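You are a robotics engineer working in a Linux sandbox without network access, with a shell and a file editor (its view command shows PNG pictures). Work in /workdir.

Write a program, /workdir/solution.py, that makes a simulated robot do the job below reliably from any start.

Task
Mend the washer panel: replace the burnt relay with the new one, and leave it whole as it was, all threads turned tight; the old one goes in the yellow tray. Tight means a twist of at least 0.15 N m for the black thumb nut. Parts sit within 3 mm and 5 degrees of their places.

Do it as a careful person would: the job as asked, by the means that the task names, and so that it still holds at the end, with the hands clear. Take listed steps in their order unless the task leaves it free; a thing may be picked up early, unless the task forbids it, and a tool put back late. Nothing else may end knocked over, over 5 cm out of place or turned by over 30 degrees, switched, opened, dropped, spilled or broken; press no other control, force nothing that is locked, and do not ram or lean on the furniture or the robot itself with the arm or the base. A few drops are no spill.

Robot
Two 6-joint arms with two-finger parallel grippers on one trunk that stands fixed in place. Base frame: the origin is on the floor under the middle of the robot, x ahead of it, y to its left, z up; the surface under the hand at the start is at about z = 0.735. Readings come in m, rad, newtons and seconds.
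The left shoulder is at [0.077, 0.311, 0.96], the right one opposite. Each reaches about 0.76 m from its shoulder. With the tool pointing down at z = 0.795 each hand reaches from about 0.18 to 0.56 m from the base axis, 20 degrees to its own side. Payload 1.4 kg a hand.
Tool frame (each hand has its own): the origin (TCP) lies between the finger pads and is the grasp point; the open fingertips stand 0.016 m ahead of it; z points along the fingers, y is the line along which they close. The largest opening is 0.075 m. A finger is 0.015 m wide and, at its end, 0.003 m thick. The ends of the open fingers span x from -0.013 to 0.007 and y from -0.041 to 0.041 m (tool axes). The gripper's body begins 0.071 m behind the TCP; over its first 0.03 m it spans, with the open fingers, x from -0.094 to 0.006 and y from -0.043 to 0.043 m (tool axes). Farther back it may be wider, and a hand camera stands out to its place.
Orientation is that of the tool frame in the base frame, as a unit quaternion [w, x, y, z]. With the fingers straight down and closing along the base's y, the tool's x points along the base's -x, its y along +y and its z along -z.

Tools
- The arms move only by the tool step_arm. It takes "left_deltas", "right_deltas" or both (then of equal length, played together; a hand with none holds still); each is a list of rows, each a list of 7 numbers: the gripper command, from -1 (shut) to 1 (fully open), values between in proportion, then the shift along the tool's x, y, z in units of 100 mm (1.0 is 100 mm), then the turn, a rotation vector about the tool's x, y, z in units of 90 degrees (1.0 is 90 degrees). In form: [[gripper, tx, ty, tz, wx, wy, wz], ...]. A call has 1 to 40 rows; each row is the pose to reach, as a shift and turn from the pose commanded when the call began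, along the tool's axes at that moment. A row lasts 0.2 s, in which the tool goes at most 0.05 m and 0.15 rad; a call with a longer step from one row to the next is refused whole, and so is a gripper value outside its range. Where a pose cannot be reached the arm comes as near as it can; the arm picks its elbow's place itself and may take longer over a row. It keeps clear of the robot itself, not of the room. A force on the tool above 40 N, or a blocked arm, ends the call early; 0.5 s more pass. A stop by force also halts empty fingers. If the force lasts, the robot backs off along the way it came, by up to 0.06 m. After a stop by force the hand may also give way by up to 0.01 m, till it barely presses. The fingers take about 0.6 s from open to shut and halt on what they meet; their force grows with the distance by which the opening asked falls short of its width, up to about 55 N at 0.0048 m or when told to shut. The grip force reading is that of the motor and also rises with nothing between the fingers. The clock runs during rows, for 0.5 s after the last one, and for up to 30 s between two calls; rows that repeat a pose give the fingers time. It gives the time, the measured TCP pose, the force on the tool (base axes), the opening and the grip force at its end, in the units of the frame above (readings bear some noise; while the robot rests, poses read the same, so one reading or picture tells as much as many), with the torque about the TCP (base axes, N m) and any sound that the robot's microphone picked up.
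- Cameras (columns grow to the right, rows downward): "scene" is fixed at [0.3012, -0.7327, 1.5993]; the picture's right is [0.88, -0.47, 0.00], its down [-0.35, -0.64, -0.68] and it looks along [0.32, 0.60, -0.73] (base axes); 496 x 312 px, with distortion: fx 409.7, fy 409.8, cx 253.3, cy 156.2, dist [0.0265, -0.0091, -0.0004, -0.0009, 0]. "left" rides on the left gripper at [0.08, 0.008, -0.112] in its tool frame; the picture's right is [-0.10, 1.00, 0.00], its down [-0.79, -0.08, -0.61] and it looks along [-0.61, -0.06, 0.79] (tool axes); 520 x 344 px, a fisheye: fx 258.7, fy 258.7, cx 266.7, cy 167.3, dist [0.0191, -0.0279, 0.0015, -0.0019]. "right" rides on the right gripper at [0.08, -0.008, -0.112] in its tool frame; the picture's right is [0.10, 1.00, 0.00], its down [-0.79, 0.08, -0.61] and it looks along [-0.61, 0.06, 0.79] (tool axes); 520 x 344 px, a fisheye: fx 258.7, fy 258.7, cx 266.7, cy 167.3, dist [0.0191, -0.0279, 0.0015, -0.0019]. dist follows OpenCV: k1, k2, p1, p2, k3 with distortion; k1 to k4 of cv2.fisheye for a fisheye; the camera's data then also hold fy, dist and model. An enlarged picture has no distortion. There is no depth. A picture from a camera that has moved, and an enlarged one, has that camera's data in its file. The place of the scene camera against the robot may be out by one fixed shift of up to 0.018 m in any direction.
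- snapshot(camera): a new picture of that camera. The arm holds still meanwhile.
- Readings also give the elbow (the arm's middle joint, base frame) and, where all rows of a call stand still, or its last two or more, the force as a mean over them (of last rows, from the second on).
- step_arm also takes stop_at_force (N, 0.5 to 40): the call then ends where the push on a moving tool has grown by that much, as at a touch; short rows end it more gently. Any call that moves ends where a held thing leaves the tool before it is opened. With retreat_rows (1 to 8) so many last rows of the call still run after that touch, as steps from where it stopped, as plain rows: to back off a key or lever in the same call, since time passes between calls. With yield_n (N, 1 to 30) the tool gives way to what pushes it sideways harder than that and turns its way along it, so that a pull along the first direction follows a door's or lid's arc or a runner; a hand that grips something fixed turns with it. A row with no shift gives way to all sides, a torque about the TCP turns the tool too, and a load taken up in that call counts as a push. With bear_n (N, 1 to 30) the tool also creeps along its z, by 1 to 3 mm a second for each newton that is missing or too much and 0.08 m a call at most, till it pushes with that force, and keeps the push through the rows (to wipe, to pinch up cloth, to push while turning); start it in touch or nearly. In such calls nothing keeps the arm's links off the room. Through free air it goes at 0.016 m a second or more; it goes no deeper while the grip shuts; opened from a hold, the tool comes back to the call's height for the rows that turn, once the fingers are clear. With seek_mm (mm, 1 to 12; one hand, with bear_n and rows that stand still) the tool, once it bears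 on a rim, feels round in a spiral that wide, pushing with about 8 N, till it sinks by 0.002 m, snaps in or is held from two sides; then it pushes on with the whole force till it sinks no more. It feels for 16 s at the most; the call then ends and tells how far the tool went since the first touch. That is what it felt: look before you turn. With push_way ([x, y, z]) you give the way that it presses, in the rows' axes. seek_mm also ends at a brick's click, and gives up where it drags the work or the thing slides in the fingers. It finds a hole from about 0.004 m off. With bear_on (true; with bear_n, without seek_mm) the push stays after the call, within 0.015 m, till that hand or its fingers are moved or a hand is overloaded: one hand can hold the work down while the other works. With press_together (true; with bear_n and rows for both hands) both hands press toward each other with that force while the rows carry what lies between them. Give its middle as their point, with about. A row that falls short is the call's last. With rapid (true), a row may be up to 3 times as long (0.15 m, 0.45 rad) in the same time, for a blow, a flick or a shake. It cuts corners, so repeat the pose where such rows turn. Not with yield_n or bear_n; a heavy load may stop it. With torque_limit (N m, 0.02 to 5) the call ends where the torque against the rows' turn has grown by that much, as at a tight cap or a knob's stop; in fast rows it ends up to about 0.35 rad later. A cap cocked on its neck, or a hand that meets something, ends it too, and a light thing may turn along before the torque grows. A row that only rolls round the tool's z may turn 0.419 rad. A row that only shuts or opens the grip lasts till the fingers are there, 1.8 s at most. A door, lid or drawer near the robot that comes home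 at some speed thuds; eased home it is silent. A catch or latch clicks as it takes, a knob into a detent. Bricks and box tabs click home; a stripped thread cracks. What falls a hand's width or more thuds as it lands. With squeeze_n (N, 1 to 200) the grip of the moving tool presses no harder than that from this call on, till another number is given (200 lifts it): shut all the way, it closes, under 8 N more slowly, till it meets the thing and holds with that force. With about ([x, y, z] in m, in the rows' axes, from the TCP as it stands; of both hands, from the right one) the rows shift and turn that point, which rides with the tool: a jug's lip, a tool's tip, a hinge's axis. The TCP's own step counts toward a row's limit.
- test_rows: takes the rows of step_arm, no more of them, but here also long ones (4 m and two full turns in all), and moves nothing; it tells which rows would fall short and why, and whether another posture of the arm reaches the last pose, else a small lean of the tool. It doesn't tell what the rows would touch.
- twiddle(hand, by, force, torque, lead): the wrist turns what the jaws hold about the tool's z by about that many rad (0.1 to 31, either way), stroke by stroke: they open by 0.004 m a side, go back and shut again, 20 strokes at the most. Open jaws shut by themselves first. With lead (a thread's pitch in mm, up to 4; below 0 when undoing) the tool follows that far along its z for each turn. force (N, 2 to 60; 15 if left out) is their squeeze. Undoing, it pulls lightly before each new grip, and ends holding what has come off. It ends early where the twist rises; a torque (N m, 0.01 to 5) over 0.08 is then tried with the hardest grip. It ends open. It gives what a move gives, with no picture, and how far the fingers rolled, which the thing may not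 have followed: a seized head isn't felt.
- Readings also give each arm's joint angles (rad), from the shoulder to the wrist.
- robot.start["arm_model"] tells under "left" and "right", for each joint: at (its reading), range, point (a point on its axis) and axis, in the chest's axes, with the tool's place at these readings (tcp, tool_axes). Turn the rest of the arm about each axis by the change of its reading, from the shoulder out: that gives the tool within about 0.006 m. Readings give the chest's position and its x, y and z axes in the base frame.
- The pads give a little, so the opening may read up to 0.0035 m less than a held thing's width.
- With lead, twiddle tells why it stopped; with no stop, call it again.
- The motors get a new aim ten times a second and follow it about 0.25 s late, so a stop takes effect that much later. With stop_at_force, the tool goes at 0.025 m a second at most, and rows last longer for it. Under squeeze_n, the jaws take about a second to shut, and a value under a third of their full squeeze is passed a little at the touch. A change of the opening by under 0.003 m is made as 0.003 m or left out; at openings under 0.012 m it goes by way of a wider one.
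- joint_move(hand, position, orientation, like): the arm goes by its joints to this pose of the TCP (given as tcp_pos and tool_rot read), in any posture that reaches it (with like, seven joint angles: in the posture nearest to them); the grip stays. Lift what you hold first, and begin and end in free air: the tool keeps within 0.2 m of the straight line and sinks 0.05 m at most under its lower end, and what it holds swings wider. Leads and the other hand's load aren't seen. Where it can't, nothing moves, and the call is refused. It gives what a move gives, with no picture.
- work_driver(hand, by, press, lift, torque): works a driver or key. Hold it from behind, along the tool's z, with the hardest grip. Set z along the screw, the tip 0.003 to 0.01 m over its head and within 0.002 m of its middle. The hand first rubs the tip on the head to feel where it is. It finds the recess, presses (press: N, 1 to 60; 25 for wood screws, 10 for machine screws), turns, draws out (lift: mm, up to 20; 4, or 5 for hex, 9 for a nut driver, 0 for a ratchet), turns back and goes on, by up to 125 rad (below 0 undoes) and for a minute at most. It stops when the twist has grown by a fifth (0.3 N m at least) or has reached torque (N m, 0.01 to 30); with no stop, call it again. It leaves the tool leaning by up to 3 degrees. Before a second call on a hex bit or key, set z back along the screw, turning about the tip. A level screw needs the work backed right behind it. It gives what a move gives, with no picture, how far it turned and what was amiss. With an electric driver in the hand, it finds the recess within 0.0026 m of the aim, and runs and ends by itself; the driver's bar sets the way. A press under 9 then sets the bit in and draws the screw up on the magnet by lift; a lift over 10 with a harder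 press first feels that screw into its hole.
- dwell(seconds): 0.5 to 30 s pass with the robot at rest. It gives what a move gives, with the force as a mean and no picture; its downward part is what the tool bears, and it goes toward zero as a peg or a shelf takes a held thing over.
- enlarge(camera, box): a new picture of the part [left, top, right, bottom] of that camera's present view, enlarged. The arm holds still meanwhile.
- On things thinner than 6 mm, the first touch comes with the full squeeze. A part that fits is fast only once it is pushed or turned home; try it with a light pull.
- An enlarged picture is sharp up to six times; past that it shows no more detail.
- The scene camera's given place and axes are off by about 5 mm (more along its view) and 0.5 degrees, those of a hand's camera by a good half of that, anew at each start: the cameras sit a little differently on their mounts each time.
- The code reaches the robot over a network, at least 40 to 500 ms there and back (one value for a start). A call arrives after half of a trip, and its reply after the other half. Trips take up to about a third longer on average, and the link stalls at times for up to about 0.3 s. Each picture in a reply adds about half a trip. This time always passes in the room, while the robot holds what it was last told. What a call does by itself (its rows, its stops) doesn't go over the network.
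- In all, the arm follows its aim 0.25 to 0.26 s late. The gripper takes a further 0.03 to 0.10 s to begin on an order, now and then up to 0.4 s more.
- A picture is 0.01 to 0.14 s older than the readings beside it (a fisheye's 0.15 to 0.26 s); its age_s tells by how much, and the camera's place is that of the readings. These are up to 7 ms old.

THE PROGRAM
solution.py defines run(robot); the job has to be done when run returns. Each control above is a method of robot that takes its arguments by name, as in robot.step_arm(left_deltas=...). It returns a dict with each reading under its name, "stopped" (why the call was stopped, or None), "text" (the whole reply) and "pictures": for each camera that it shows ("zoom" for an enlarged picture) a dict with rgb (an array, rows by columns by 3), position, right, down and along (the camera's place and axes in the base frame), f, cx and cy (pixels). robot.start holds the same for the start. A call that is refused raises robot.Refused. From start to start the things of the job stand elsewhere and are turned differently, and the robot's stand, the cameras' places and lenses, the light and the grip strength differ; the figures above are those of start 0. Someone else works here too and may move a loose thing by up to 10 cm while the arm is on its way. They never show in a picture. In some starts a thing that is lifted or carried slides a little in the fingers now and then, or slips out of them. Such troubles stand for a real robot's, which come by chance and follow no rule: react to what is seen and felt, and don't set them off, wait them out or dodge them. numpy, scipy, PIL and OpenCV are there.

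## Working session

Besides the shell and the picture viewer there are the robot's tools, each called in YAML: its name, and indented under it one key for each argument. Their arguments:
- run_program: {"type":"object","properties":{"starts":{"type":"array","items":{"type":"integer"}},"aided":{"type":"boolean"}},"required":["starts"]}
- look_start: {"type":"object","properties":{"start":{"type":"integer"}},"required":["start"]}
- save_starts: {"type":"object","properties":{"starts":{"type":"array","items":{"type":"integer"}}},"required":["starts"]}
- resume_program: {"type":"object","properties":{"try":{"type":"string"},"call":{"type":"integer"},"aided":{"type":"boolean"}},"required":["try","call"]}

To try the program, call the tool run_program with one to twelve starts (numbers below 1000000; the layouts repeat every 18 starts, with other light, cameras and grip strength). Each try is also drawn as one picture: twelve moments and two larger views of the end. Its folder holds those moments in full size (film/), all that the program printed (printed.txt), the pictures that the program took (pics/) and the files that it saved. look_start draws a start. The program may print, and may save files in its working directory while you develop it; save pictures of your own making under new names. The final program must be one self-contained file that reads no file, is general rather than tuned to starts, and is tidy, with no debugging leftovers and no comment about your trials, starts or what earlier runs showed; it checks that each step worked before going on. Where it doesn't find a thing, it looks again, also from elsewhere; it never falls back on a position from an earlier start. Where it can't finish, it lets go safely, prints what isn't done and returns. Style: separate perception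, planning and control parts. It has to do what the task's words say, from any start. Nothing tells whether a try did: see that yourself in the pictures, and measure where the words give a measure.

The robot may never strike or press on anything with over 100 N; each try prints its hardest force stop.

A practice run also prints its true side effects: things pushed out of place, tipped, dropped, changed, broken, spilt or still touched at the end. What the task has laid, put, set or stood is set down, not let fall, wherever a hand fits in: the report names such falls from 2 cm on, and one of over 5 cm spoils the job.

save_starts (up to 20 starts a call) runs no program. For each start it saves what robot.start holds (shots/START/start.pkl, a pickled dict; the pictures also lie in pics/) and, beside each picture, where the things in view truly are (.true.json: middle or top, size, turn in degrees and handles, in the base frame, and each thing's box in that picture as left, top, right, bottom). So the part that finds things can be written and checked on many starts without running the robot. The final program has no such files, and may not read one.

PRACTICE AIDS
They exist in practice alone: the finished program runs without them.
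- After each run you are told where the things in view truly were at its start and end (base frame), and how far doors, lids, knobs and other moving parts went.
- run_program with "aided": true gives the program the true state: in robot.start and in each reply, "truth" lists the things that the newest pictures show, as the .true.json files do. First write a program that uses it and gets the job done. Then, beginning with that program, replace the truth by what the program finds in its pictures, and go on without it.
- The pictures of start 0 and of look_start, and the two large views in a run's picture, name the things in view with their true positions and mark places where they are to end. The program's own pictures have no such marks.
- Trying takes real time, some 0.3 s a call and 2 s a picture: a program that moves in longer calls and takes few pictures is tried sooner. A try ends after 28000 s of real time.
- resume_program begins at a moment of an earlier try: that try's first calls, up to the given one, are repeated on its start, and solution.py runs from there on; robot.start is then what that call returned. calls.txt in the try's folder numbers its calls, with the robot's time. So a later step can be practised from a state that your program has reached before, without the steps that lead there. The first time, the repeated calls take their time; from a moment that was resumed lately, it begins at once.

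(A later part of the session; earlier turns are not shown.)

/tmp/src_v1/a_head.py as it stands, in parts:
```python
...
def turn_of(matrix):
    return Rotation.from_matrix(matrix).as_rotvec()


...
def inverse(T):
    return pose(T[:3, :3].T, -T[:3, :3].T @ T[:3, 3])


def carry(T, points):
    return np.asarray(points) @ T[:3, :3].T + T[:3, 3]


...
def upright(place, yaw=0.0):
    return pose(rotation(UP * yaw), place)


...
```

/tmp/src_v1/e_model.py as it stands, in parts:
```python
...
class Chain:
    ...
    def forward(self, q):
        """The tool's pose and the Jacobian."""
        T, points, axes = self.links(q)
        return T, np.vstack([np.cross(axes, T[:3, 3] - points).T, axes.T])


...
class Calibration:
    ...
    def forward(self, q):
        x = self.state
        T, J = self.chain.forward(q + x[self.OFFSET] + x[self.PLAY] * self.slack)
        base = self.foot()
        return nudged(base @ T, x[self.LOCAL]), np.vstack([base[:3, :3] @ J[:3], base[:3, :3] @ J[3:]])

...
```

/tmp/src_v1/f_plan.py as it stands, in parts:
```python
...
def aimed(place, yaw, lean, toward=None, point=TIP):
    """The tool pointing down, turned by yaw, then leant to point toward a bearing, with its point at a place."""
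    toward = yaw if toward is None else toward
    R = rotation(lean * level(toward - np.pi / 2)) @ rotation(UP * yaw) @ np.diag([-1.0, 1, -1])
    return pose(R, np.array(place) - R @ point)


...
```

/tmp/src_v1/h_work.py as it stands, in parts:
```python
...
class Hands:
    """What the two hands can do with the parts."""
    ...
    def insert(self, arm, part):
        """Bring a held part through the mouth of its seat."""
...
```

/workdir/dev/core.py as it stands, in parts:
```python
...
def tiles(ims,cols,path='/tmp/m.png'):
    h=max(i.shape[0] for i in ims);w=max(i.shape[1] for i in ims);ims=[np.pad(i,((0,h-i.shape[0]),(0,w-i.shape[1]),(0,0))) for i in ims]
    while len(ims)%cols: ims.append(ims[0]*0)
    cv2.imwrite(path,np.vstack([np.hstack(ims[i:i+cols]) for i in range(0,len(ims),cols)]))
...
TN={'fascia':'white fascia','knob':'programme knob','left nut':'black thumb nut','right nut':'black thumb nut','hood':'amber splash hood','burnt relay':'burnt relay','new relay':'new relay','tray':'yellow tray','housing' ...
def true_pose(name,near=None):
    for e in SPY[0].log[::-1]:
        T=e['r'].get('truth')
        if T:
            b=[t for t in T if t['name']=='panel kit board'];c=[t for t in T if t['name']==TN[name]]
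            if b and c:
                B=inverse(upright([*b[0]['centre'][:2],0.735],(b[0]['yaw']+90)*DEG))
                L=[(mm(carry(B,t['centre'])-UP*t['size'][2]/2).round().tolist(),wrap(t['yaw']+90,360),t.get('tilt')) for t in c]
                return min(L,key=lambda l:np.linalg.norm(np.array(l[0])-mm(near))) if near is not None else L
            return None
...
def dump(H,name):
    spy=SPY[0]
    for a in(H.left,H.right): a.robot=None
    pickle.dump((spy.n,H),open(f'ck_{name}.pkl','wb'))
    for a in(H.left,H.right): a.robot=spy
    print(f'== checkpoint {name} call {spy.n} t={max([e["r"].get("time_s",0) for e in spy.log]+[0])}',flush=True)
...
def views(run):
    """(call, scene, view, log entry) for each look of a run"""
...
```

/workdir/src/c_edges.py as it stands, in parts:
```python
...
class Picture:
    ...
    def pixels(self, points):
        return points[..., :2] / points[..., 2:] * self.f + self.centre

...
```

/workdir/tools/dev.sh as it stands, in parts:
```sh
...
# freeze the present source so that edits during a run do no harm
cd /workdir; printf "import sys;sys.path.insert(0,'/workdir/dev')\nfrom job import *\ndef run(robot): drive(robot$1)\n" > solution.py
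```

```bash
cd /workdir; for r in runs/042_*; do echo "=== $r"; grep -n -A9 ">>>> DROP" $r/dev.txt | grep -v "look \|checkpoint\|^--" | cut -c1-200 | head -22; done
```

```text
=== runs/042_start200
99:>>>> DROP (('new relay', 'set_down'), 0.591749991237122) at [-107.5  221.7   43.5]
100-!!! [255] Trouble: the left hand has lost what it held in ['fit', 'bring', 'set_down', 'travel', 'travel', 'follow', 'play', 'take_in']
103-     spot new relay True (array([-96.9, 234.9,   0.8]), -91) true ([-96.0, 235.0, -0.0], -91.0, 0)
105-     spot new relay True (array([-96.8, 236.4,   1.8]), -91) true ([-96.0, 235.0, -0.0], -91.0, 0)
106-     trim False 4 [ 2.1  0.2 -1. ] -> [-1.   0.  -1.1] [-12.   1.   1.]
107- [272] close new relay True o 0.02 [-95.7 236.4   1.8] ([-94.0, 235.0, 0.0], -92.0, 0)
108:>>>> DROP (('new relay', 'insert'), 0.26976665234023534) at [-90.3 227.5  88.1]
109-!!! [273] Trouble: the left hand has lost what it held in ['fit', 'bring', 'insert', 'travel', 'travel', 'follow', 'play', 'take_in']
112-     trim True 3 [-0.6  1.9 -4.7] -> [-0.2  0.5  0.4] [ 5.  7. -2.]
113- [288] close new relay False o 0.0389 [ 0.8 81.6 19. ] ([-93.0, 397.0, -0.0], -53.0, 0)
115-     offset new relay None s=0.33 ([-93.0, 397.0, -0.0], -53.0, 0)
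117-     offset new relay [-0.2  0.3 -3.3 -4.3 -4.7 -2.5] s=0.32 ([-93.0, 397.0, -0.0], -53.0, 0)
=== runs/042_start201
24:>>>> DROP (('knob', 'set_down'), 0.6250533403032278) at [-127.7  -61.6   47. ]
25-!!! [56] Trouble: the right hand has lost what it held in ['remove', 'set_down', 'travel', 'travel', 'follow', 'play', 'take_in']
28-     spot knob True (array([-137.7,  -66.6,    0.5]), 0) true ([-137.0, -67.0, 0.0], -2.0, 0)
29-     trim True 2 [1.2 1.5 0.5] -> [ 0.8 -0.2  0.4] [-5. -3. -1.]
30- [68] close knob True o 0.031 [-137.9  -66.2    0.5] ([-137.0, -67.0, 0.0], -2.0, 0)
31- [73] let_go knob  o 0.047 [-130.   -62.4    0. ] ([-129.0, -62.0, 0.0], -2.0, 0)
33-###### 3 undo the right nut
75:>>>> DROP (('hood', 'set_down'), 0.5410272401251756) at [-125.8   84.9   77.6]
76-!!! [199] Trouble: the left hand has lost what it held in ['remove', 'set_down', 'travel', 'travel', 'follow', 'play', 'take_in']
79-     spot hood False  true ([-124.0, 81.0, 4.0], 140.0, 90)
81-     spot hood False  true ([-124.0, 81.0, 4.0], 140.0, 90)
83-     spot hood False  true None
=== runs/042_start202
26:>>>> DROP (('knob', 'set_down'), 0.39794888287506336) at [-126.1  -60.7   82.3]
27-   [56] step_arm: None {'heard': 'thud'}
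28-!!! [56] Trouble: the right hand has lost what it held in ['remove', 'set_down', 'travel', 'travel', 'follow', 'play', 'take_in']
31-     spot knob False  true ([-206.0, -63.0, 0.0], 1.0, 0)
33-     spot knob True (array([-206.4,  -62.7,    0.6]), 0) true ([-206.0, -63.0, 0.0], 1.0, 0)
35-     spot knob True (array([-206.4,  -63. ,   -0.1]), 0) true ([-206.0, -63.0, 0.0], 1.0, 0)
62:>>>> DROP (('left nut', 'set_down'), 0.5332234858540984) at [-124.4  149.9   71.9]
63-!!! [163] Trouble: the left hand has lost what it held in ['undo', 'remove', 'set_down', 'travel', 'travel', 'follow', 'play', 'take_in']
66-     spot left nut True (array([-160.9,  149.4,   -0.6]), 0) true ([-159.0, 148.0, 0.0], -14.0, 180)
68-     spot left nut True (array([-161.8,  149.5,   -1.1]), 0) true ([-159.0, 148.0, 0.0], -14.0, 180)
69-     trim True 2 [ 2.8 -0.9  2.1] -> [ 0.8 -0.3  0.5] [ 0. -1. -3.]
70- [178] close left nut True o 0.0239 [-161.8  149.7   -1.1] ([-159.0, 148.0, 0.0], -14.0, 180)
71- [183] let_go left nut  o 0.0399 [-128.5  150.     0. ] ([-125.0, 149.0, 0.0], -14.0, 180)
=== runs/042_start204
25:>>>> DROP (('knob', 'set_down'), 0.5251499318376115) at [-126.9  -60.6   72.8]
26-!!! [54] Trouble: the right hand has lost what it held in ['remove', 'set_down', 'travel', 'travel', 'follow', 'play', 'take_in']
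29-     spot knob True (array([-125.7,  -67.9,    0.3]), 0) true ([-126.0, -68.0, 0.0], -2.0, 0)
30-     trim True 2 [1.9 0.6 1.9] -> [0.3 0.6 1.4] [ 5.  2. -1.]
31- [66] close knob True o 0.031 [-125.5  -68.2    0.3] ([-125.0, -69.0, 0.0], -2.0, 0)
32- [71] let_go knob  o 0.047 [-129.5  -64.3    0. ] ([-129.0, -64.0, 0.0], -3.0, 0)
34-###### 3 undo the right nut
65:>>>> DROP (('fascia', 'set_down'), 0.375650315233353) at [-173.8   -0.3   83.1]
66-!!! [176] Trouble: the right hand has lost what it held in ['remove', 'set_down', 'travel', 'travel', 'follow', 'play', 'take_in']
69-     spot fascia False  true ([-96.0, -13.0, 14.0], -2.0, 9)
71-     spot fascia False  true ([-96.0, -13.0, 14.0], -2.0, 9)
73-     spot fascia False  true ([-96.0, -13.0, 14.0], -2.0, 9)
=== runs/042_start205
25:>>>> DROP (('knob', 'set_down'), 0.4863819679582797) at [-126.   -60.4   79.7]
26-!!! [54] Trouble: the right hand has lost what it held in ['remove', 'set_down', 'travel', 'travel', 'follow', 'play', 'take_in']
29-     spot knob True (array([-125.5,  -58.8,    1.1]), 0) true ([-125.0, -59.0, 0.0], 0.0, 0)
30-     trim True 2 [1.9 1.9 1.8] -> [-0.1  0.1  1.4] [-3. -2.  3.]
31- [66] close knob True o 0.0309 [-125.4  -58.9    1.1] ([-125.0, -59.0, 0.0], 0.0, 0)
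32- [71] let_go knob  o 0.0468 [-128.8  -61.5    0. ] ([-128.0, -61.0, 0.0], 1.0, 0)
34-###### 3 undo the right nut
104:>>>> DROP (('new relay', 'set_down'), 0.2783985533542297) at [ -8.6 254.6  45.1]
105-!!! [253] Trouble: the left hand has lost what it held in ['fit', 'bring', 'set_down', 'travel', 'travel', 'follow', 'play', 'take_in']
108-     spot new relay False  true ([20.0, 275.0, 8.0], 177.0, 0)
110-     spot new relay True (array([ 19.5, 275.4,   9. ]), 177) true ([20.0, 275.0, 8.0], 177.0, 0)
112-     spot new relay True (array([ 19.6, 276.2,   9.6]), 177) true ([20.0, 275.0, 8.0], 177.0, 0)
113- [273] close new relay True o 0.02 [ 19.6 276.7   9.6] ([20.0, 275.0, 8.0], 177.0, 0)
196:>>>> DROP (('hood', 'insert'), 0.6737092086514889) at [ 0.6 82.1 87.8]
197-!!! [535] Trouble: the left hand has lost what it held in ['fit', 'bring', 'insert', 'travel', 'travel', 'follow', 'play', 'take_in']
200-     trim False 4 [-1.5  1.  -2.4] -> [ 0.3 -0.8  2.2] [-1. -7.  1.]
201- [550] close hood False o 0.0512 [ 0.6 82.4 17. ] None
203-     offset hood None s=0.16 None
205-     offset hood None s=0.19 None
=== runs/042_start206
39:>>>> DROP (('right nut', 'set_down'), 0.5440333665107911) at [-124.2 -149.5   72.3]
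40-!!! [99] Trouble: the right hand has lost what it held in ['undo', 'remove', 'set_down', 'travel', 'travel', 'follow', 'play', 'take_in']
43-     spot right nut False  true ([-112.0, -148.0, 3.0], 7.0, 45)
45-     spot right nut False  true ([-112.0, -148.0, 3.0], 7.0, 45)
47-     spot right nut False  true ([-112.0, -148.0, 3.0], 7.0, 45)
=== runs/042_start207
25:>>>> DROP (('knob', 'set_down'), 0.41738216023895924) at [-124.8  -59.9   81. ]
26-!!! [56] Trouble: the right hand has lost what it held in ['remove', 'set_down', 'travel', 'travel', 'follow', 'play', 'take_in']
29-     spot knob True (array([-104.4,  -63.6,    0.7]), 0) true ([-104.0, -64.0, 0.0], 1.0, 0)
31-     spot knob True (array([-104.1,  -63.7,    0.3]), 0) true ([-104.0, -64.0, 0.0], 1.0, 0)
32-     trim False 4 [1.3 1.6 2.1] -> [-0.2  0.7  0.7] [ 1. -2.  2.]
33- [73] close knob True o 0.031 [-103.7  -64.3    0.3] ([-103.0, -66.0, 0.0], 1.0, 0)
34- [78] let_go knob  o 0.047 [-128.4  -61.7    0. ] ([-127.0, -63.0, 0.0], 1.0, 0)
78:>>>> DROP (('hood', 'set_down'), 0.5856533803458375) at [-125.8   85.1   79.6]
79-!!! [197] Trouble: the left hand has lost what it held in ['remove', 'set_down', 'travel', 'travel', 'follow', 'play', 'take_in']
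82-     spot hood False  true ([-137.0, 73.0, 4.0], -170.0, 90)
84-     spot hood False  true ([-137.0, 73.0, 4.0], -170.0, 90)
86-     spot hood False  true ([-137.0, 73.0, 4.0], -170.0, 90)
=== runs/042_start208
51:>>>> DROP (('left nut', 'set_down'), 0.3076968966798662) at [-105.4  145.8   82. ]
52-!!! [158] Trouble: the left hand has lost what it held in ['undo', 'remove', 'set_down', 'travel', 'travel', 'follow', 'play', 'take_in']
55-     spot left nut False  true ([-87.0, 118.0, 6.0], -97.0, 148)
57-     spot left nut True (array([-85. , 116.2,   0.1]), 0) true ([-87.0, 118.0, 6.0], -97.0, 148)
59-     spot left nut False  true ([-87.0, 118.0, 6.0], -97.0, 148)
=== runs/042_start210
25:>>>> DROP (('knob', 'set_down'), 0.20664496992460202) at [-87.6 -58.   92.2]
26-!!! [55] Trouble: the right hand has lost what it held in ['remove', 'set_down', 'travel', 'travel', 'follow', 'play', 'take_in']
29-     spot knob False  true ([-99.0, 0.0, 7.0], 174.0, 90)
31-     spot knob False  true ([-99.0, 0.0, 7.0], 174.0, 90)
33-     spot knob False  true ([-99.0, 0.0, 7.0], 174.0, 90)
=== runs/042_start211
25:>>>> DROP (('knob', 'set_down'), 0.2263130145718131) at [-84.2 -57.5  90.1]
26-!!! [52] Trouble: the right hand has lost what it held in ['remove', 'set_down', 'travel', 'travel', 'follow', 'play', 'take_in']
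29-     spot knob False  true ([-7.0, -8.0, 45.0], -170.0, 180)
31-     spot knob False  true ([-7.0, -8.0, 45.0], -170.0, 180)
33-     spot knob False  true ([-7.0, -8.0, 45.0], -170.0, 180)
66:>>>> DROP (('left nut', 'set_down'), 0.1990270273381855) at [-63.5 136.3  82.2]
67-!!! [183] Trouble: the left hand has lost what it held in ['undo', 'remove', 'set_down', 'travel', 'travel', 'follow', 'play', 'take_in']
70-     spot left nut False  true ([0.0, 121.0, 51.0], 10.0, 0)
72-     spot left nut False  true ([0.0, 121.0, 51.0], 10.0, 0)
74-     spot left nut False  true ([0.0, 121.0, 51.0], 10.0, 0)
=== runs/042_start212
38:>>>> DROP (('right nut', 'set_down'), 0.4596231940275849) at [-125.1 -150.    77.9]
39-!!! [98] Trouble: the right hand has lost what it held in ['undo', 'remove', 'set_down', 'travel', 'travel', 'follow', 'play', 'take_in']
42-     spot right nut True (array([-102.7, -149.8,    0.8]), 0) true ([-103.0, -150.0, 0.0], -6.0, 0)
44-     spot right nut True (array([-101.8, -149. ,   -0.1]), 0) true ([-103.0, -150.0, 0.0], -6.0, 0)
45- [112] close right nut True o 0.0238 [-101.8 -149.    -0.1] ([-103.0, -149.0, 0.0], -6.0, 0)
46- [117] let_go right nut  o 0.0398 [-126.5 -152.1    0. ] ([-127.0, -152.0, 0.0], -6.0, 0)
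59:>>>> DROP (('left nut', 'set_down'), 0.44524357683023796) at [-124.3  149.8   78.9]
60-!!! [158] Trouble: the left hand has lost what it held in ['undo', 'remove', 'set_down', 'travel', 'travel', 'follow', 'play', 'take_in']
63-     spot left nut False  true ([-101.0, 146.0, 0.0], 7.0, 0)
65-     spot left nut True (array([-99.7, 145.7,  -0. ]), 0) true ([-101.0, 146.0, 0.0], 7.0, 0)
67-     spot left nut True (array([-99.9, 146.7,   0.1]), 0) true ([-101.0, 146.0, 0.0], 7.0, 0)
68-     trim True 1 [1.2 0.9 0.3] -> [-0.8  0.1 -0.3] [-6.  2. -0.]
=== runs/042_start214
51:>>>> DROP (('left nut', 'set_down'), 0.6706148314884368) at [-123.4  149.5   37.2]
52-!!! [139] Trouble: the left hand has lost what it held in ['undo', 'remove', 'set_down', 'travel', 'travel', 'follow', 'play', 'take_in']
55-     spot left nut True (array([-117.1,  149.4,    0. ]), 0) true ([-118.0, 150.0, 0.0], 7.0, 0)
56-     trim True 2 [ 1.2 -1.1  2. ] -> [-0.6 -0.3  1. ] [ 0. -2. -2.]
57- [154] close left nut True o 0.0238 [-117.   149.9    0. ] ([-118.0, 150.0, 0.0], 7.0, 0)
58- [159] let_go left nut  o 0.0398 [-129.9  151.     0. ] ([-130.0, 152.0, 0.0], 6.0, 0)
60-###### 5 lift the fascia off
105:>>>> DROP (('new relay', 'insert'), 0.4965556316775033) at [ -4.4 165.2  85.6]
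106-!!! [255] Trouble: the left hand has lost what it held in ['fit', 'bring', 'insert', 'travel', 'travel', 'follow', 'play', 'take_in']
109- [266] close new relay False o 0.0391 [ 0.7 81.7 19. ] ([-5.0, 210.0, 14.0], -58.0, 0)
111-     offset new relay None s=0.40 ([-5.0, 210.0, 14.0], -58.0, 0)
113-     offset new relay [ -0.    0.2  -2.9 -10.1  -1.1  -1.3] s=0.27 ([-5.0, 210.0, 14.0], -58.0, 0)
```

```bash
cd /workdir; for r in 206 210 212; do echo "== $r"; grep -n "step_arm:" runs/042_start$r/dev.txt | cut -c1-420 | head -3; grep "stopped on" runs/042_start$r/dev.txt | head -2; done; sed -n '/DROP.*fascia/,$p' runs/042_start212/dev.txt | cut -c1-200 | head -24; ls -la runs/042_*/log.pkl | awk '{print $5/1e6, $9}'
```

```text
== 206
20:   [44] step_arm: None {'heard': 'pop'}
56:   [152] step_arm: None {'right hand out of reach, approached as far as the arm can': "row 12 (row 12: the arm would meet the robot's body; short by 0.011 m and 0.017 rad)"}
73:   [206] step_arm: None {'right hand out of reach, approached as far as the arm can': "row 12 (row 12: the arm would meet the robot's body; short by 0.008 m and 0.017 rad)"}
!!! [153] Trouble: the right hand was stopped on its way in ['undo', 'remove', 'take', 'reach_for', 'find', 'travel', 'travel']
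!!! [207] Trouble: the right hand was stopped on its way in ['undo', 'remove', 'take', 'reach_for', 'find', 'travel', 'travel']
== 210
20:   [45] step_arm: None {'heard': 'pop'}
42:   [108] step_arm: None {'right hand out of reach, approached as far as the arm can': "row 15 (row 15: the arm would meet the robot's body; short by 0.006 m and 0.0 rad)"}
59:   [162] step_arm: None {'right hand out of reach, approached as far as the arm can': "row 14 (row 14: the arm would meet the robot's body; short by 0.005 m and 0.0 rad)"}
!!! [109] Trouble: the right hand was stopped on its way in ['remove', 'take', 'reach_for', 'find', 'travel', 'travel']
!!! [163] Trouble: the right hand was stopped on its way in ['remove', 'take', 'reach_for', 'find', 'travel', 'travel']
== 212
19:   [44] step_arm: None {'heard': 'pop'}
94:   [232] step_arm: None {'heard': 'pop'}
124:   [302] step_arm: None {'heard': 'snap'}
!!! [345] Trouble: the left hand was stopped on its way in ['fit', 'bring', 'take', 'reach_for', 'travel', 'travel']
!!! [351] Trouble: the left hand was stopped on its way in ['fit', 'bring', 'take', 'reach_for', 'travel', 'travel']
83.4766 runs/042_start200/log.pkl
51.2384 runs/042_start201/log.pkl
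118.354 runs/042_start202/log.pkl
61.1037 runs/042_start204/log.pkl
158.412 runs/042_start205/log.pkl
104.755 runs/042_start206/log.pkl
63.4971 runs/042_start207/log.pkl
128.694 runs/042_start208/log.pkl
96.4426 runs/042_start210/log.pkl
224.799 runs/042_start211/log.pkl
67.8658 runs/042_start212/log.pkl
92.46 runs/042_start214/log.pkl
```

```bash
cd /workdir; cat > /tmp/dr.py <<'E'
import sys;sys.path.insert(0,'/workdir/dev')
from core import *
ims=[]
for run,n0,name in [('201',199,'hood'),('207',197,'hood'),('202',163,'left nut'),('206',99,'right nut'),('208',158,'left nut'),('210',55,'knob'),('211',52,'knob'),('211',183,'left nut'),('204',176,'fascia'),('205',535,'hood'),('202',56,'knob'),('212',158,'left nut')]:
    V=views('042_start'+run);best=None
    for n in [n for n in V if n>n0][:5]:
        sc,v,e=V[n];T=e['r'].get('truth') or []
        b=[t for t in T if t['name']=='panel kit board'];c=[t for t in T if t['name']==TN[name]]
        if not(b and c): continue
        B=inverse(upright([*b[0]['centre'][:2],0.735],(b[0]['yaw']+90)*DEG))
        P=min([carry(B,t['centre']) for t in c],key=lambda p:np.linalg.norm(p-e['scene']['aim']))
        X=carry(v.board,P)
        for pic in v.pictures+e['after']:
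            uv=pic.pixels(X);h=pic.f*(0.16 if name=='fascia' else 0.032)/X[2]
            if (uv>30).all() and (uv<490).all() and (best is None or h>best[0]): best=h,pic,uv,n
    if best is None: print(run,'none');continue
    h,pic,uv,n=best;print(run,n,name,round(h))
    M=np.array([[200/h,0,200-uv[0]*200/h],[0,200/h,200-uv[1]*200/h]])
    im=cv2.warpAffine(pic.rgb[...,::-1].astype(np.uint8),M,(400,400),flags=cv2.INTER_CUBIC)
    im=np.uint8(255*(im/255)**0.75);cv2.putText(im,f'{run} {n}',(5,20),0,.6,(0,255,255),2);ims.append(im);del V
tiles(ims,4)
E
python /tmp/dr.py
```

```text
201 205 hood 233
207 203 hood 228
202 173 left nut 258
206 105 right nut 323
208 186 left nut 359
210 61 knob 224
211 85 knob 227
211 210 left nut 227
204 182 fascia 304
205 565 hood 185
202 73 knob 229
212 164 left nut 288
```

View /tmp/m.png

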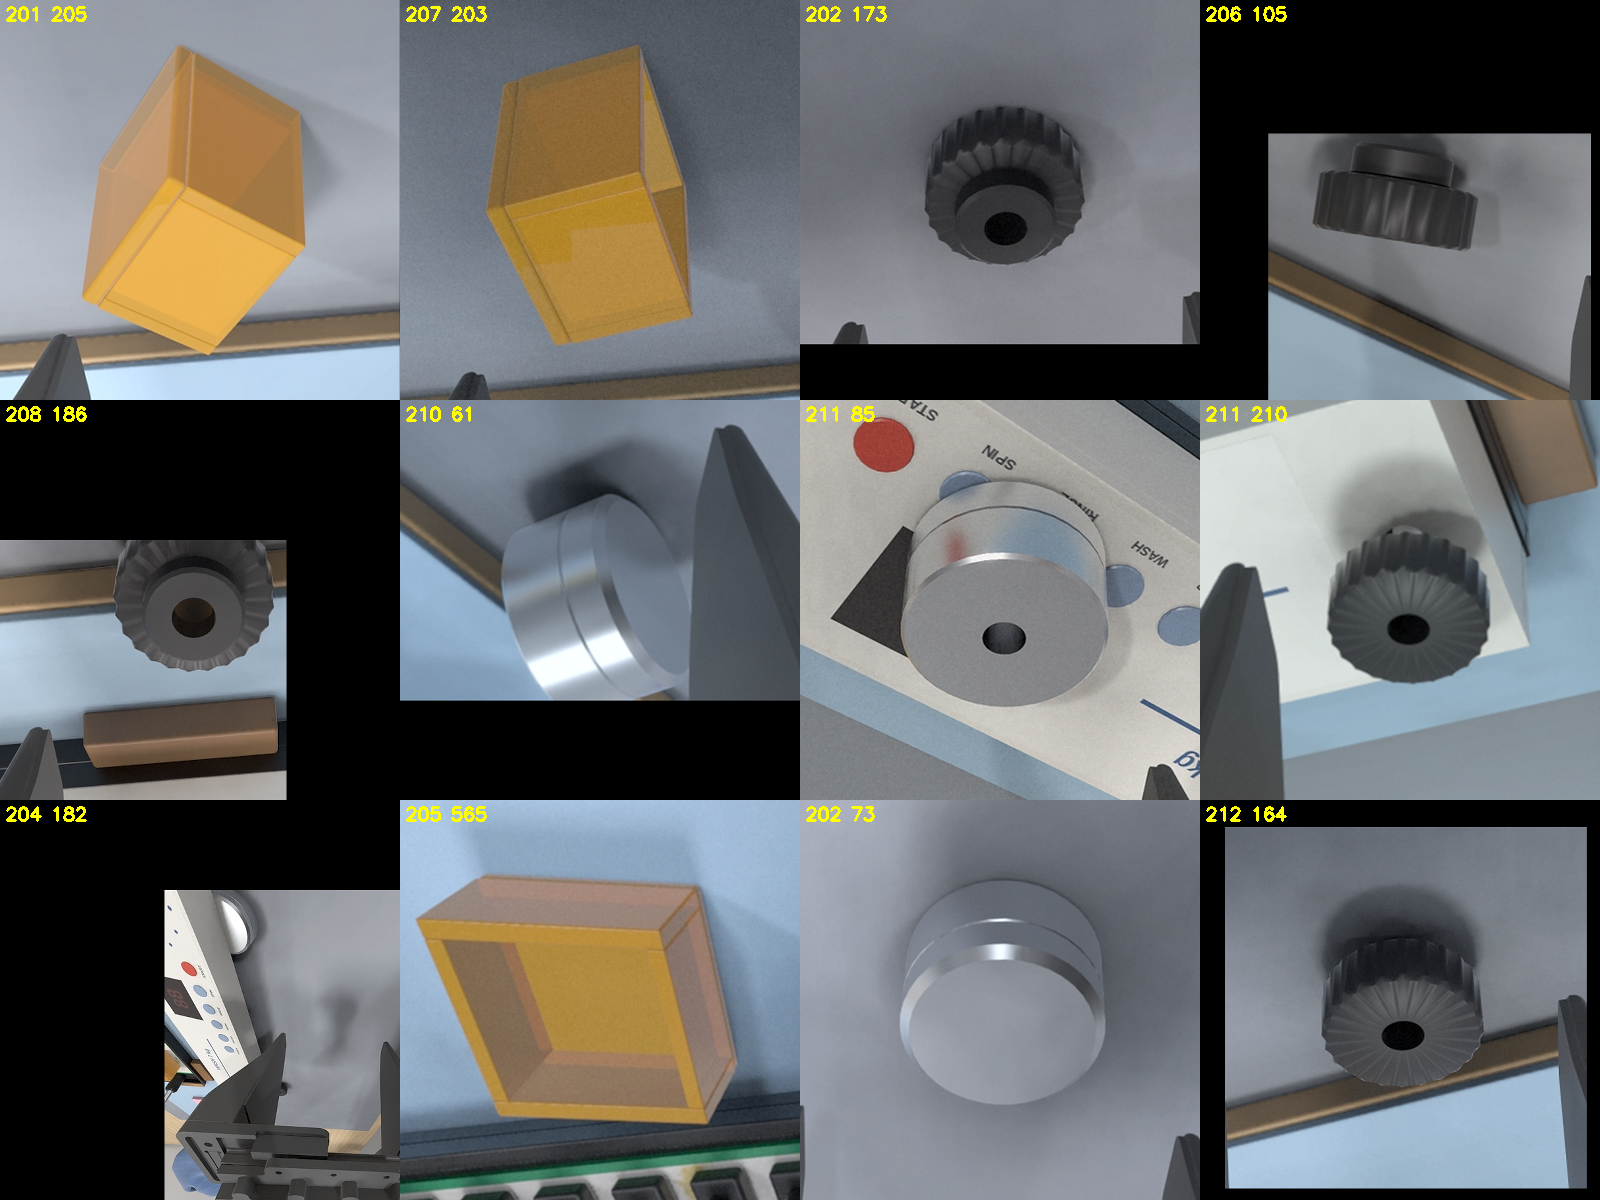

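```bash
cd /workdir; cat > /tmp/sl.py <<'E'
import re,glob,numpy as np
for f in sorted(glob.glob('/workdir/runs/03[378]*/dev.txt')+glob.glob('/workdir/runs/042*/dev.txt')):
    out=[];n=0
    for l in open(f):
        m=re.match(r'\s+refit (.*) n=(\d+) s=([\d.]+) \[(.*?)\]',l)
        if m:
            v=np.array(m[4].split(),float);n+=1
            if np.linalg.norm(v[:3])>3 or np.abs(v[3:]).max()>90: out.append(f'{m[1]} s={m[3]} {v.round().astype(int).tolist()}')
    print(f.split('/')[3],n,out)
E
python /tmp/sl.py | cut -c1-330; sed -n '/DROP.*left nut/,$p' runs/042_start212/dev.txt | grep -n "step_arm\|Trouble\|spot fascia\|let_go fascia\|close fascia\|####" | cut -c1-260
```

```text
038_start108 24 []
038_start109 24 []
038_start110 26 []
038_start111 24 ['hood s=0.85 [2, 0, 0, 7, -100, -9]']
038_start112 24 []
038_start113 27 ['fascia s=0.90 [0, 3, 0, -16, 1, 1]', 'fascia s=0.94 [0, -3, 0, 4, 1, 0]']
038_start114 25 ['hood s=0.98 [0, 0, -4, 2, -3, -2]']
038_start115 27 ['fascia s=0.88 [0, 3, 0, 57, -8, -3]']
038_start118 24 []
038_start119 5 []
038_start121 24 []
038_start122 24 []
042_start200 5 []
042_start201 4 []
042_start202 18 ['hood s=0.88 [2, 0, 0, -2, -95, 2]']
042_start204 3 []
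042_start205 59 ['new relay s=0.63 [-6, 0, 5, 0, -7, 2]', 'new relay s=0.73 [4, 0, -3, -4, 0, -1]', 'new relay s=0.62 [-3, 0, 2, -2, -1, 3]', 'new relay s=0.65 [-4, 0, 3, -4, -2, 2]', 'new relay s=0.57 [-4, 0, 4, -4, -5, 3]', 'new relay s=0.85 [4, 0, -3, 3, 4, -2]', 'new relay s=0.57 [-5, 0, 4, -4, -4, 2]']
042_start206 2 []
042_start207 4 []
042_start208 3 []
042_start210 1 []
042_start211 3 []
042_start212 11 []
042_start214 5 []
2:!!! [158] Trouble: the left hand has lost what it held in ['undo', 'remove', 'set_down', 'travel', 'travel', 'follow', 'play', 'take_in']
14:###### 5 lift the fascia off
17: [191] close fascia True o 0.0578 [ 0.1 -0.5 21. ] ([-1.0, -2.0, 21.0], 0.0, 0)
19: [198] let_go fascia  o 0.0738 [-205.2    1.     0. ] ([-205.0, 1.0, 0.0], 0.0, 0)
21:###### 6 lift the hood off
30:###### 7 pull the burnt relay out
36:   [232] step_arm: None {'heard': 'pop'}
43:###### 8 put the burnt relay in the tray
54:###### 9 plug the new relay in
66:   [302] step_arm: None {'heard': 'snap'}
72:###### 10 put the hood back
89:###### 11 put the fascia back
91:     spot fascia True (array([-278.7,   51.9,   -0.9]), 0) true ([-278.0, 52.0, 0.0], 0.0, 0)
92:   [344] step_arm: None {'left hand out of reach, approached as far as the arm can': "row 5 (row 5: the arm would meet the robot's body; short by 0.018 m and 0.0 rad)"}
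93:!!! [345] Trouble: the left hand was stopped on its way in ['fit', 'bring', 'take', 'reach_for', 'travel', 'travel']
95:   [350] step_arm: None {'left hand out of reach, approached as far as the arm can': "row 2 (row 2: the arm would meet the robot's body; short by 0.012 m and 0.017 rad)"}
96:!!! [351] Trouble: the left hand was stopped on its way in ['fit', 'bring', 'take', 'reach_for', 'travel', 'travel']
98:   [356] step_arm: None {'left hand out of reach, approached as far as the arm can': "row 2 (row 2: the arm would meet the robot's body; short by 0.011 m and 0.0 rad)"}
99:!!! [357] Trouble: the left hand was stopped on its way in ['fit', 'bring', 'take', 'reach_for', 'travel', 'travel']
101:   [361] step_arm: None {'left hand out of reach, approached as far as the arm can': "row 1 (row 1: the arm would meet the robot's body; short by 0.011 m and 0.017 rad)"}
102:!!! [362] Trouble: the left hand was stopped on its way in ['fit', 'bring', 'take', 'reach_for', 'travel', 'travel']
```

```bash
cd /workdir; cat src/e_model.py; cat > solution.py <<'E'
import sys;sys.path.insert(0,'/workdir/dev')
from core import *
def run(robot):
    H=Hands(robot);a=H.left;out=[]
    origin=inverse(a.chain.forward(a.q)[0])
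    def row(T):
        r=origin@T;return [1.0,*map(float,r[:3,3]*10),*map(float,turn_of(r[:3,:3])/(np.pi/2))]
    k=0
    for z in (0.745,0.86):
      for y in (-0.08,0.0,0.08,0.16,0.24,0.32):
        for yaw,lean in ((-90,15),(-90,40),(-45,15),(-45,40),(0,0),(0,15),(0,35),(0,-20),(45,15)):
            xs=np.arange(0.36,0.09,-0.01)
            Ts=[aimed([x,y,z],yaw*DEG,lean*DEG) for x in xs]
            try: r=robot.test_rows(left_deltas=[row(T) for T in Ts])
            except robot.Refused as e: print('refused',e);continue
            out.append((z,y,yaw,lean,Ts,r['text']))
            if k<3: print(r['text'][:900])
            k+=1
    pickle.dump(out,open('body.pkl','wb'));pickle.dump(a.chain,open('chain.pkl','wb'))
E
```

```text
# ======================================================================================
# Planning: arm kinematics and their calibration
# ======================================================================================

JOINTS = [0, 1, 3, 4, 5, 6]          # the six that move, among the seven read


class Chain:
    """The arm as its motors read it, in the robot's base frame."""

    def __init__(self, start, side):
        model, chest = start['arm_model'][side], np.array(start['chest position'])
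        self.rest = np.array(model['at'])[JOINTS]
        self.limits = np.array(model['range'])[JOINTS]
        self.points = np.array(model['point'])[JOINTS] + chest
        axes = np.array(model['axis'])[JOINTS]
        self.axes = axes / np.linalg.norm(axes, axis=1)[:, None]
        self.skews = [skew(axis) for axis in self.axes]
        self.tool = pose(squared(np.array(model['tool_axes']).T), np.array(model['tcp']) + chest)

    def links(self, q):
        """The tool's pose, a point on each joint's axis, and the axes."""
        R, t, points, axes = np.eye(3), np.zeros(3), [], []
        for point, axis, K, angle in zip(self.points, self.axes, self.skews, q - self.rest):
            points.append(R @ point + t)
            axes.append(R @ axis)
            turn = np.eye(3) + np.sin(angle) * K + (1 - np.cos(angle)) * K @ K
            t = t + R @ (point - turn @ point)
            R = R @ turn
        return pose(R, t) @ self.tool, np.array(points), np.array(axes)

    def forward(self, q):
        """The tool's pose and the Jacobian."""
        T, points, axes = self.links(q)
        return T, np.vstack([np.cross(axes, T[:3, 3] - points).T, axes.T])


def solve_joints(forward, target, q):
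    """Joint angles near q that give the target pose, or None."""
    q = np.array(q, float)
    for _ in range(25):
        T, J = forward(q)
        error = gap(target, T)
        if np.abs(error).max() < 1e-5:
            return q
        change = np.linalg.solve(J.T @ J + 1e-6 * np.eye(6), J.T @ error)
        q += change * min(1, 0.4 / np.abs(change).max())
    return None


class Calibration:
    """Kalman filter for where the tool truly is in the board's frame.

    The state holds the joints' offsets, the shift and turn of the arm's foot, the play of
    each joint, and a local remainder that is forgotten as the arm moves on.
    """
    OFFSET, FOOT, PLAY, LOCAL = (slice(6 * k, 6 * k + 6) for k in range(4))
    LOCAL_SPREAD = np.array([0.8 * MM] * 3 + [0.004] * 3)
    PLAY_WIDTH = np.array([0.004, 0.002, 0.002, 0.002, 0.002, 0.002])

    def __init__(self, chain, base, q):
        self.chain, self.base, self.q = chain, base, q
        self.slack = np.zeros(6)
        self.state = np.zeros(24)
        self.state[self.PLAY] = [-0.003, 0, 0, 0, -0.001, -0.001]
        self.spread = np.diag(np.r_[[0.02, 0.02, 0.02, 0.05, 0.05, 0.06], [0.03, 0.03, 0.015], [0.01, 0.01, 0.05],
                                    [0.002] * 6, self.LOCAL_SPREAD] ** 2)

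    def follow(self, q):
        """Take note that the motors have gone to q."""
        self.slack = np.clip(self.slack + (q - self.q) / self.PLAY_WIDTH, -1, 1)
        kept = np.ones(24)
        kept[self.LOCAL] = np.exp(-np.linalg.norm((q - self.q) * [3, 3, 3, 2, 2, 1]))
        self.state *= kept
        self.spread *= np.outer(kept, kept)
        self.spread[self.LOCAL, self.LOCAL] += np.diag(self.LOCAL_SPREAD ** 2 * (1.02 - kept[-1] ** 2))
        self.q = q

    def loosen(self):
        """Allow that the board has been shifted."""
        self.spread[self.FOOT, self.FOOT] += np.diag([0.005, 0.005, 0, 0, 0, 0.01]) ** 2

    def forward(self, q):
        x = self.state
        T, J = self.chain.forward(q + x[self.OFFSET] + x[self.PLAY] * self.slack)
        base = self.foot()
        return nudged(base @ T, x[self.LOCAL]), np.vstack([base[:3, :3] @ J[:3], base[:3, :3] @ J[3:]])

    def foot(self):
        """The robot's base frame in the board's."""
        return twist(self.state[self.FOOT]) @ self.base

    def balls(self, q, opening):
        """Centres and radii of balls that cover the hand and the forearm."""
        T, points, axes = self.chain.links(q + self.state[self.OFFSET])
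        fingers = [(x, side * (y + opening / 2 / MM), z, r) for x, y, z, r in FINGER_BALLS for side in (-1, 1)]
        hand = np.array(fingers + BODY_BALLS) * MM
        motor = axes[4] * np.sign(axes[4] @ (points[4] - points[5]))
        arm = [points[4] - 0.02 * motor, points[4] + 0.025 * motor, points[3] - 0.02 * axes[3], points[3] + 0.02 * axes[3],
               *[points[3] + s * (points[2] - points[3]) for s in (0.2, 0.4, 0.6)]]
        centres = carry(self.foot(), np.vstack([carry(T, hand[:, :3]), arm]))
        return centres, np.r_[hand[:, 3], [0.036] * len(arm)]

    def _sensitivity(self):
        T, J = self.forward(self.q)
        foot = np.eye(6)
        foot[:3, 3:] = -skew(T[:3, 3])
        return T, np.hstack([J, foot, J * self.slack, np.eye(6)])

    def doubt(self):
        """How far off the tool's place and its turn may be."""
        _, H = self._sensitivity()
        variance = np.diag(H @ self.spread @ H.T)
        return np.sqrt(variance[:3].max()), np.sqrt(variance[3:].max())

    def learn(self, seen, spread):
        """Take in a seen tool pose with its covariance, in the board's axes."""
        before = self.state.copy()
        for _ in range(3):
            T, H = self._sensitivity()
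            gain = self.spread @ H.T @ np.linalg.inv(H @ self.spread @ H.T + spread)
            self.state = before + gain @ (gap(seen, T) + H @ (self.state - before))
        self.spread -= gain @ H @ self.spread
        self.spread = (self.spread + self.spread.T) / 2
```

run_program:
  starts: [212]
  aided: true

```text
start 212: the program ran to its end; ended at 9 s after 108 calls; force stops 0; side effects: none; picture: runs/043_start212/film.png
truly, at the start (base frame, m): white fascia middle [0.48, 0.035, 0.768], turned -90.0 degrees; new relay middle [0.503, 0.323, 0.752], turned -29.0 degrees; black thumb nut middle [0.48, 0.157, 0.787], turned -90.0 degrees; black thumb nut middle [0.48, -0.087, 0.787], turned -90.0 degrees; programme knob middle [0.48, -0.031, 0.789], turned -90.0 degrees; scrap top [0.455, -0.177, 0.748], turned 126.0 degrees; control panel housing middle [0.48, 0.035, 0.768], turned -90.0 degrees; panel kit board middle [0.48, 0.035, 0.743], turned -90.0 degrees; yellow tray middle [0.455, -0.177, 0.755], turned 126.0 degrees; blue t-shirt middle [0.526, 0.517, 0.781], its own corners (two of the hem, then the upper outer ends) [[0.569, 0.615, 0.737], [0.55, 0.583, 0.736], [0.486, 0.614, 0.766], [0.5, 0.613, 0.739]], the middle of its top edge [0.505, 0.458, 0.814], 12% lying open
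truly, at the end (base frame, m): white fascia middle [0.48, 0.035, 0.768], turned -90.0 degrees; new relay middle [0.503, 0.323, 0.752], turned -29.0 degrees; black thumb nut middle [0.48, 0.157, 0.787], turned -90.0 degrees; black thumb nut middle [0.48, -0.087, 0.787], turned -90.0 degrees; programme knob middle [0.48, -0.031, 0.789], turned -90.0 degrees; scrap top [0.455, -0.177, 0.748], turned 126.0 degrees; control panel housing middle [0.48, 0.035, 0.768], turned -90.0 degrees; panel kit board middle [0.48, 0.035, 0.743], turned -90.0 degrees; yellow tray middle [0.455, -0.177, 0.755], turned 126.0 degrees; blue t-shirt middle [0.526, 0.517, 0.781], its own corners (two of the hem, then the upper outer ends) [[0.569, 0.615, 0.737], [0.55, 0.583, 0.736], [0.486, 0.614, 0.766], [0.5, 0.613, 0.739]], the middle of its top edge [0.505, 0.458, 0.814], 12% lying open
left hand would fall short: row 1, 2, 3, 4, 5, 6, 7, 8, 9, 10, 11, 12, 13, 14, 15, 16, 17, 18, 19, 20, 21, 22, 23, 24, 25, 26, 27 (row 1: the arm would meet the other arm; short by 0.105 m and 0.419 rad; no clear posture reaches the last pose from here)
left hand would fall short: row 15, 16, 17, 18, 19, 20, 21, 22, 23, 24, 25, 26, 27 (row 15: the arm would meet the robot's body; short by 0.009 m and 0.0 rad; no clear posture reaches the last pose from here)
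left hand would fall short: row 1, 2, 3, 4, 5, 6, 7, 8, 9, 10, 11, 12, 13, 14, 15, 16, 17, 18, 19, 20, 21, 22, 23, 24, 25, 26, 27 (row 1: the arm would meet the other arm; short by 0.101 m and 0.227 rad; no clear posture reaches the last pose from here)
```

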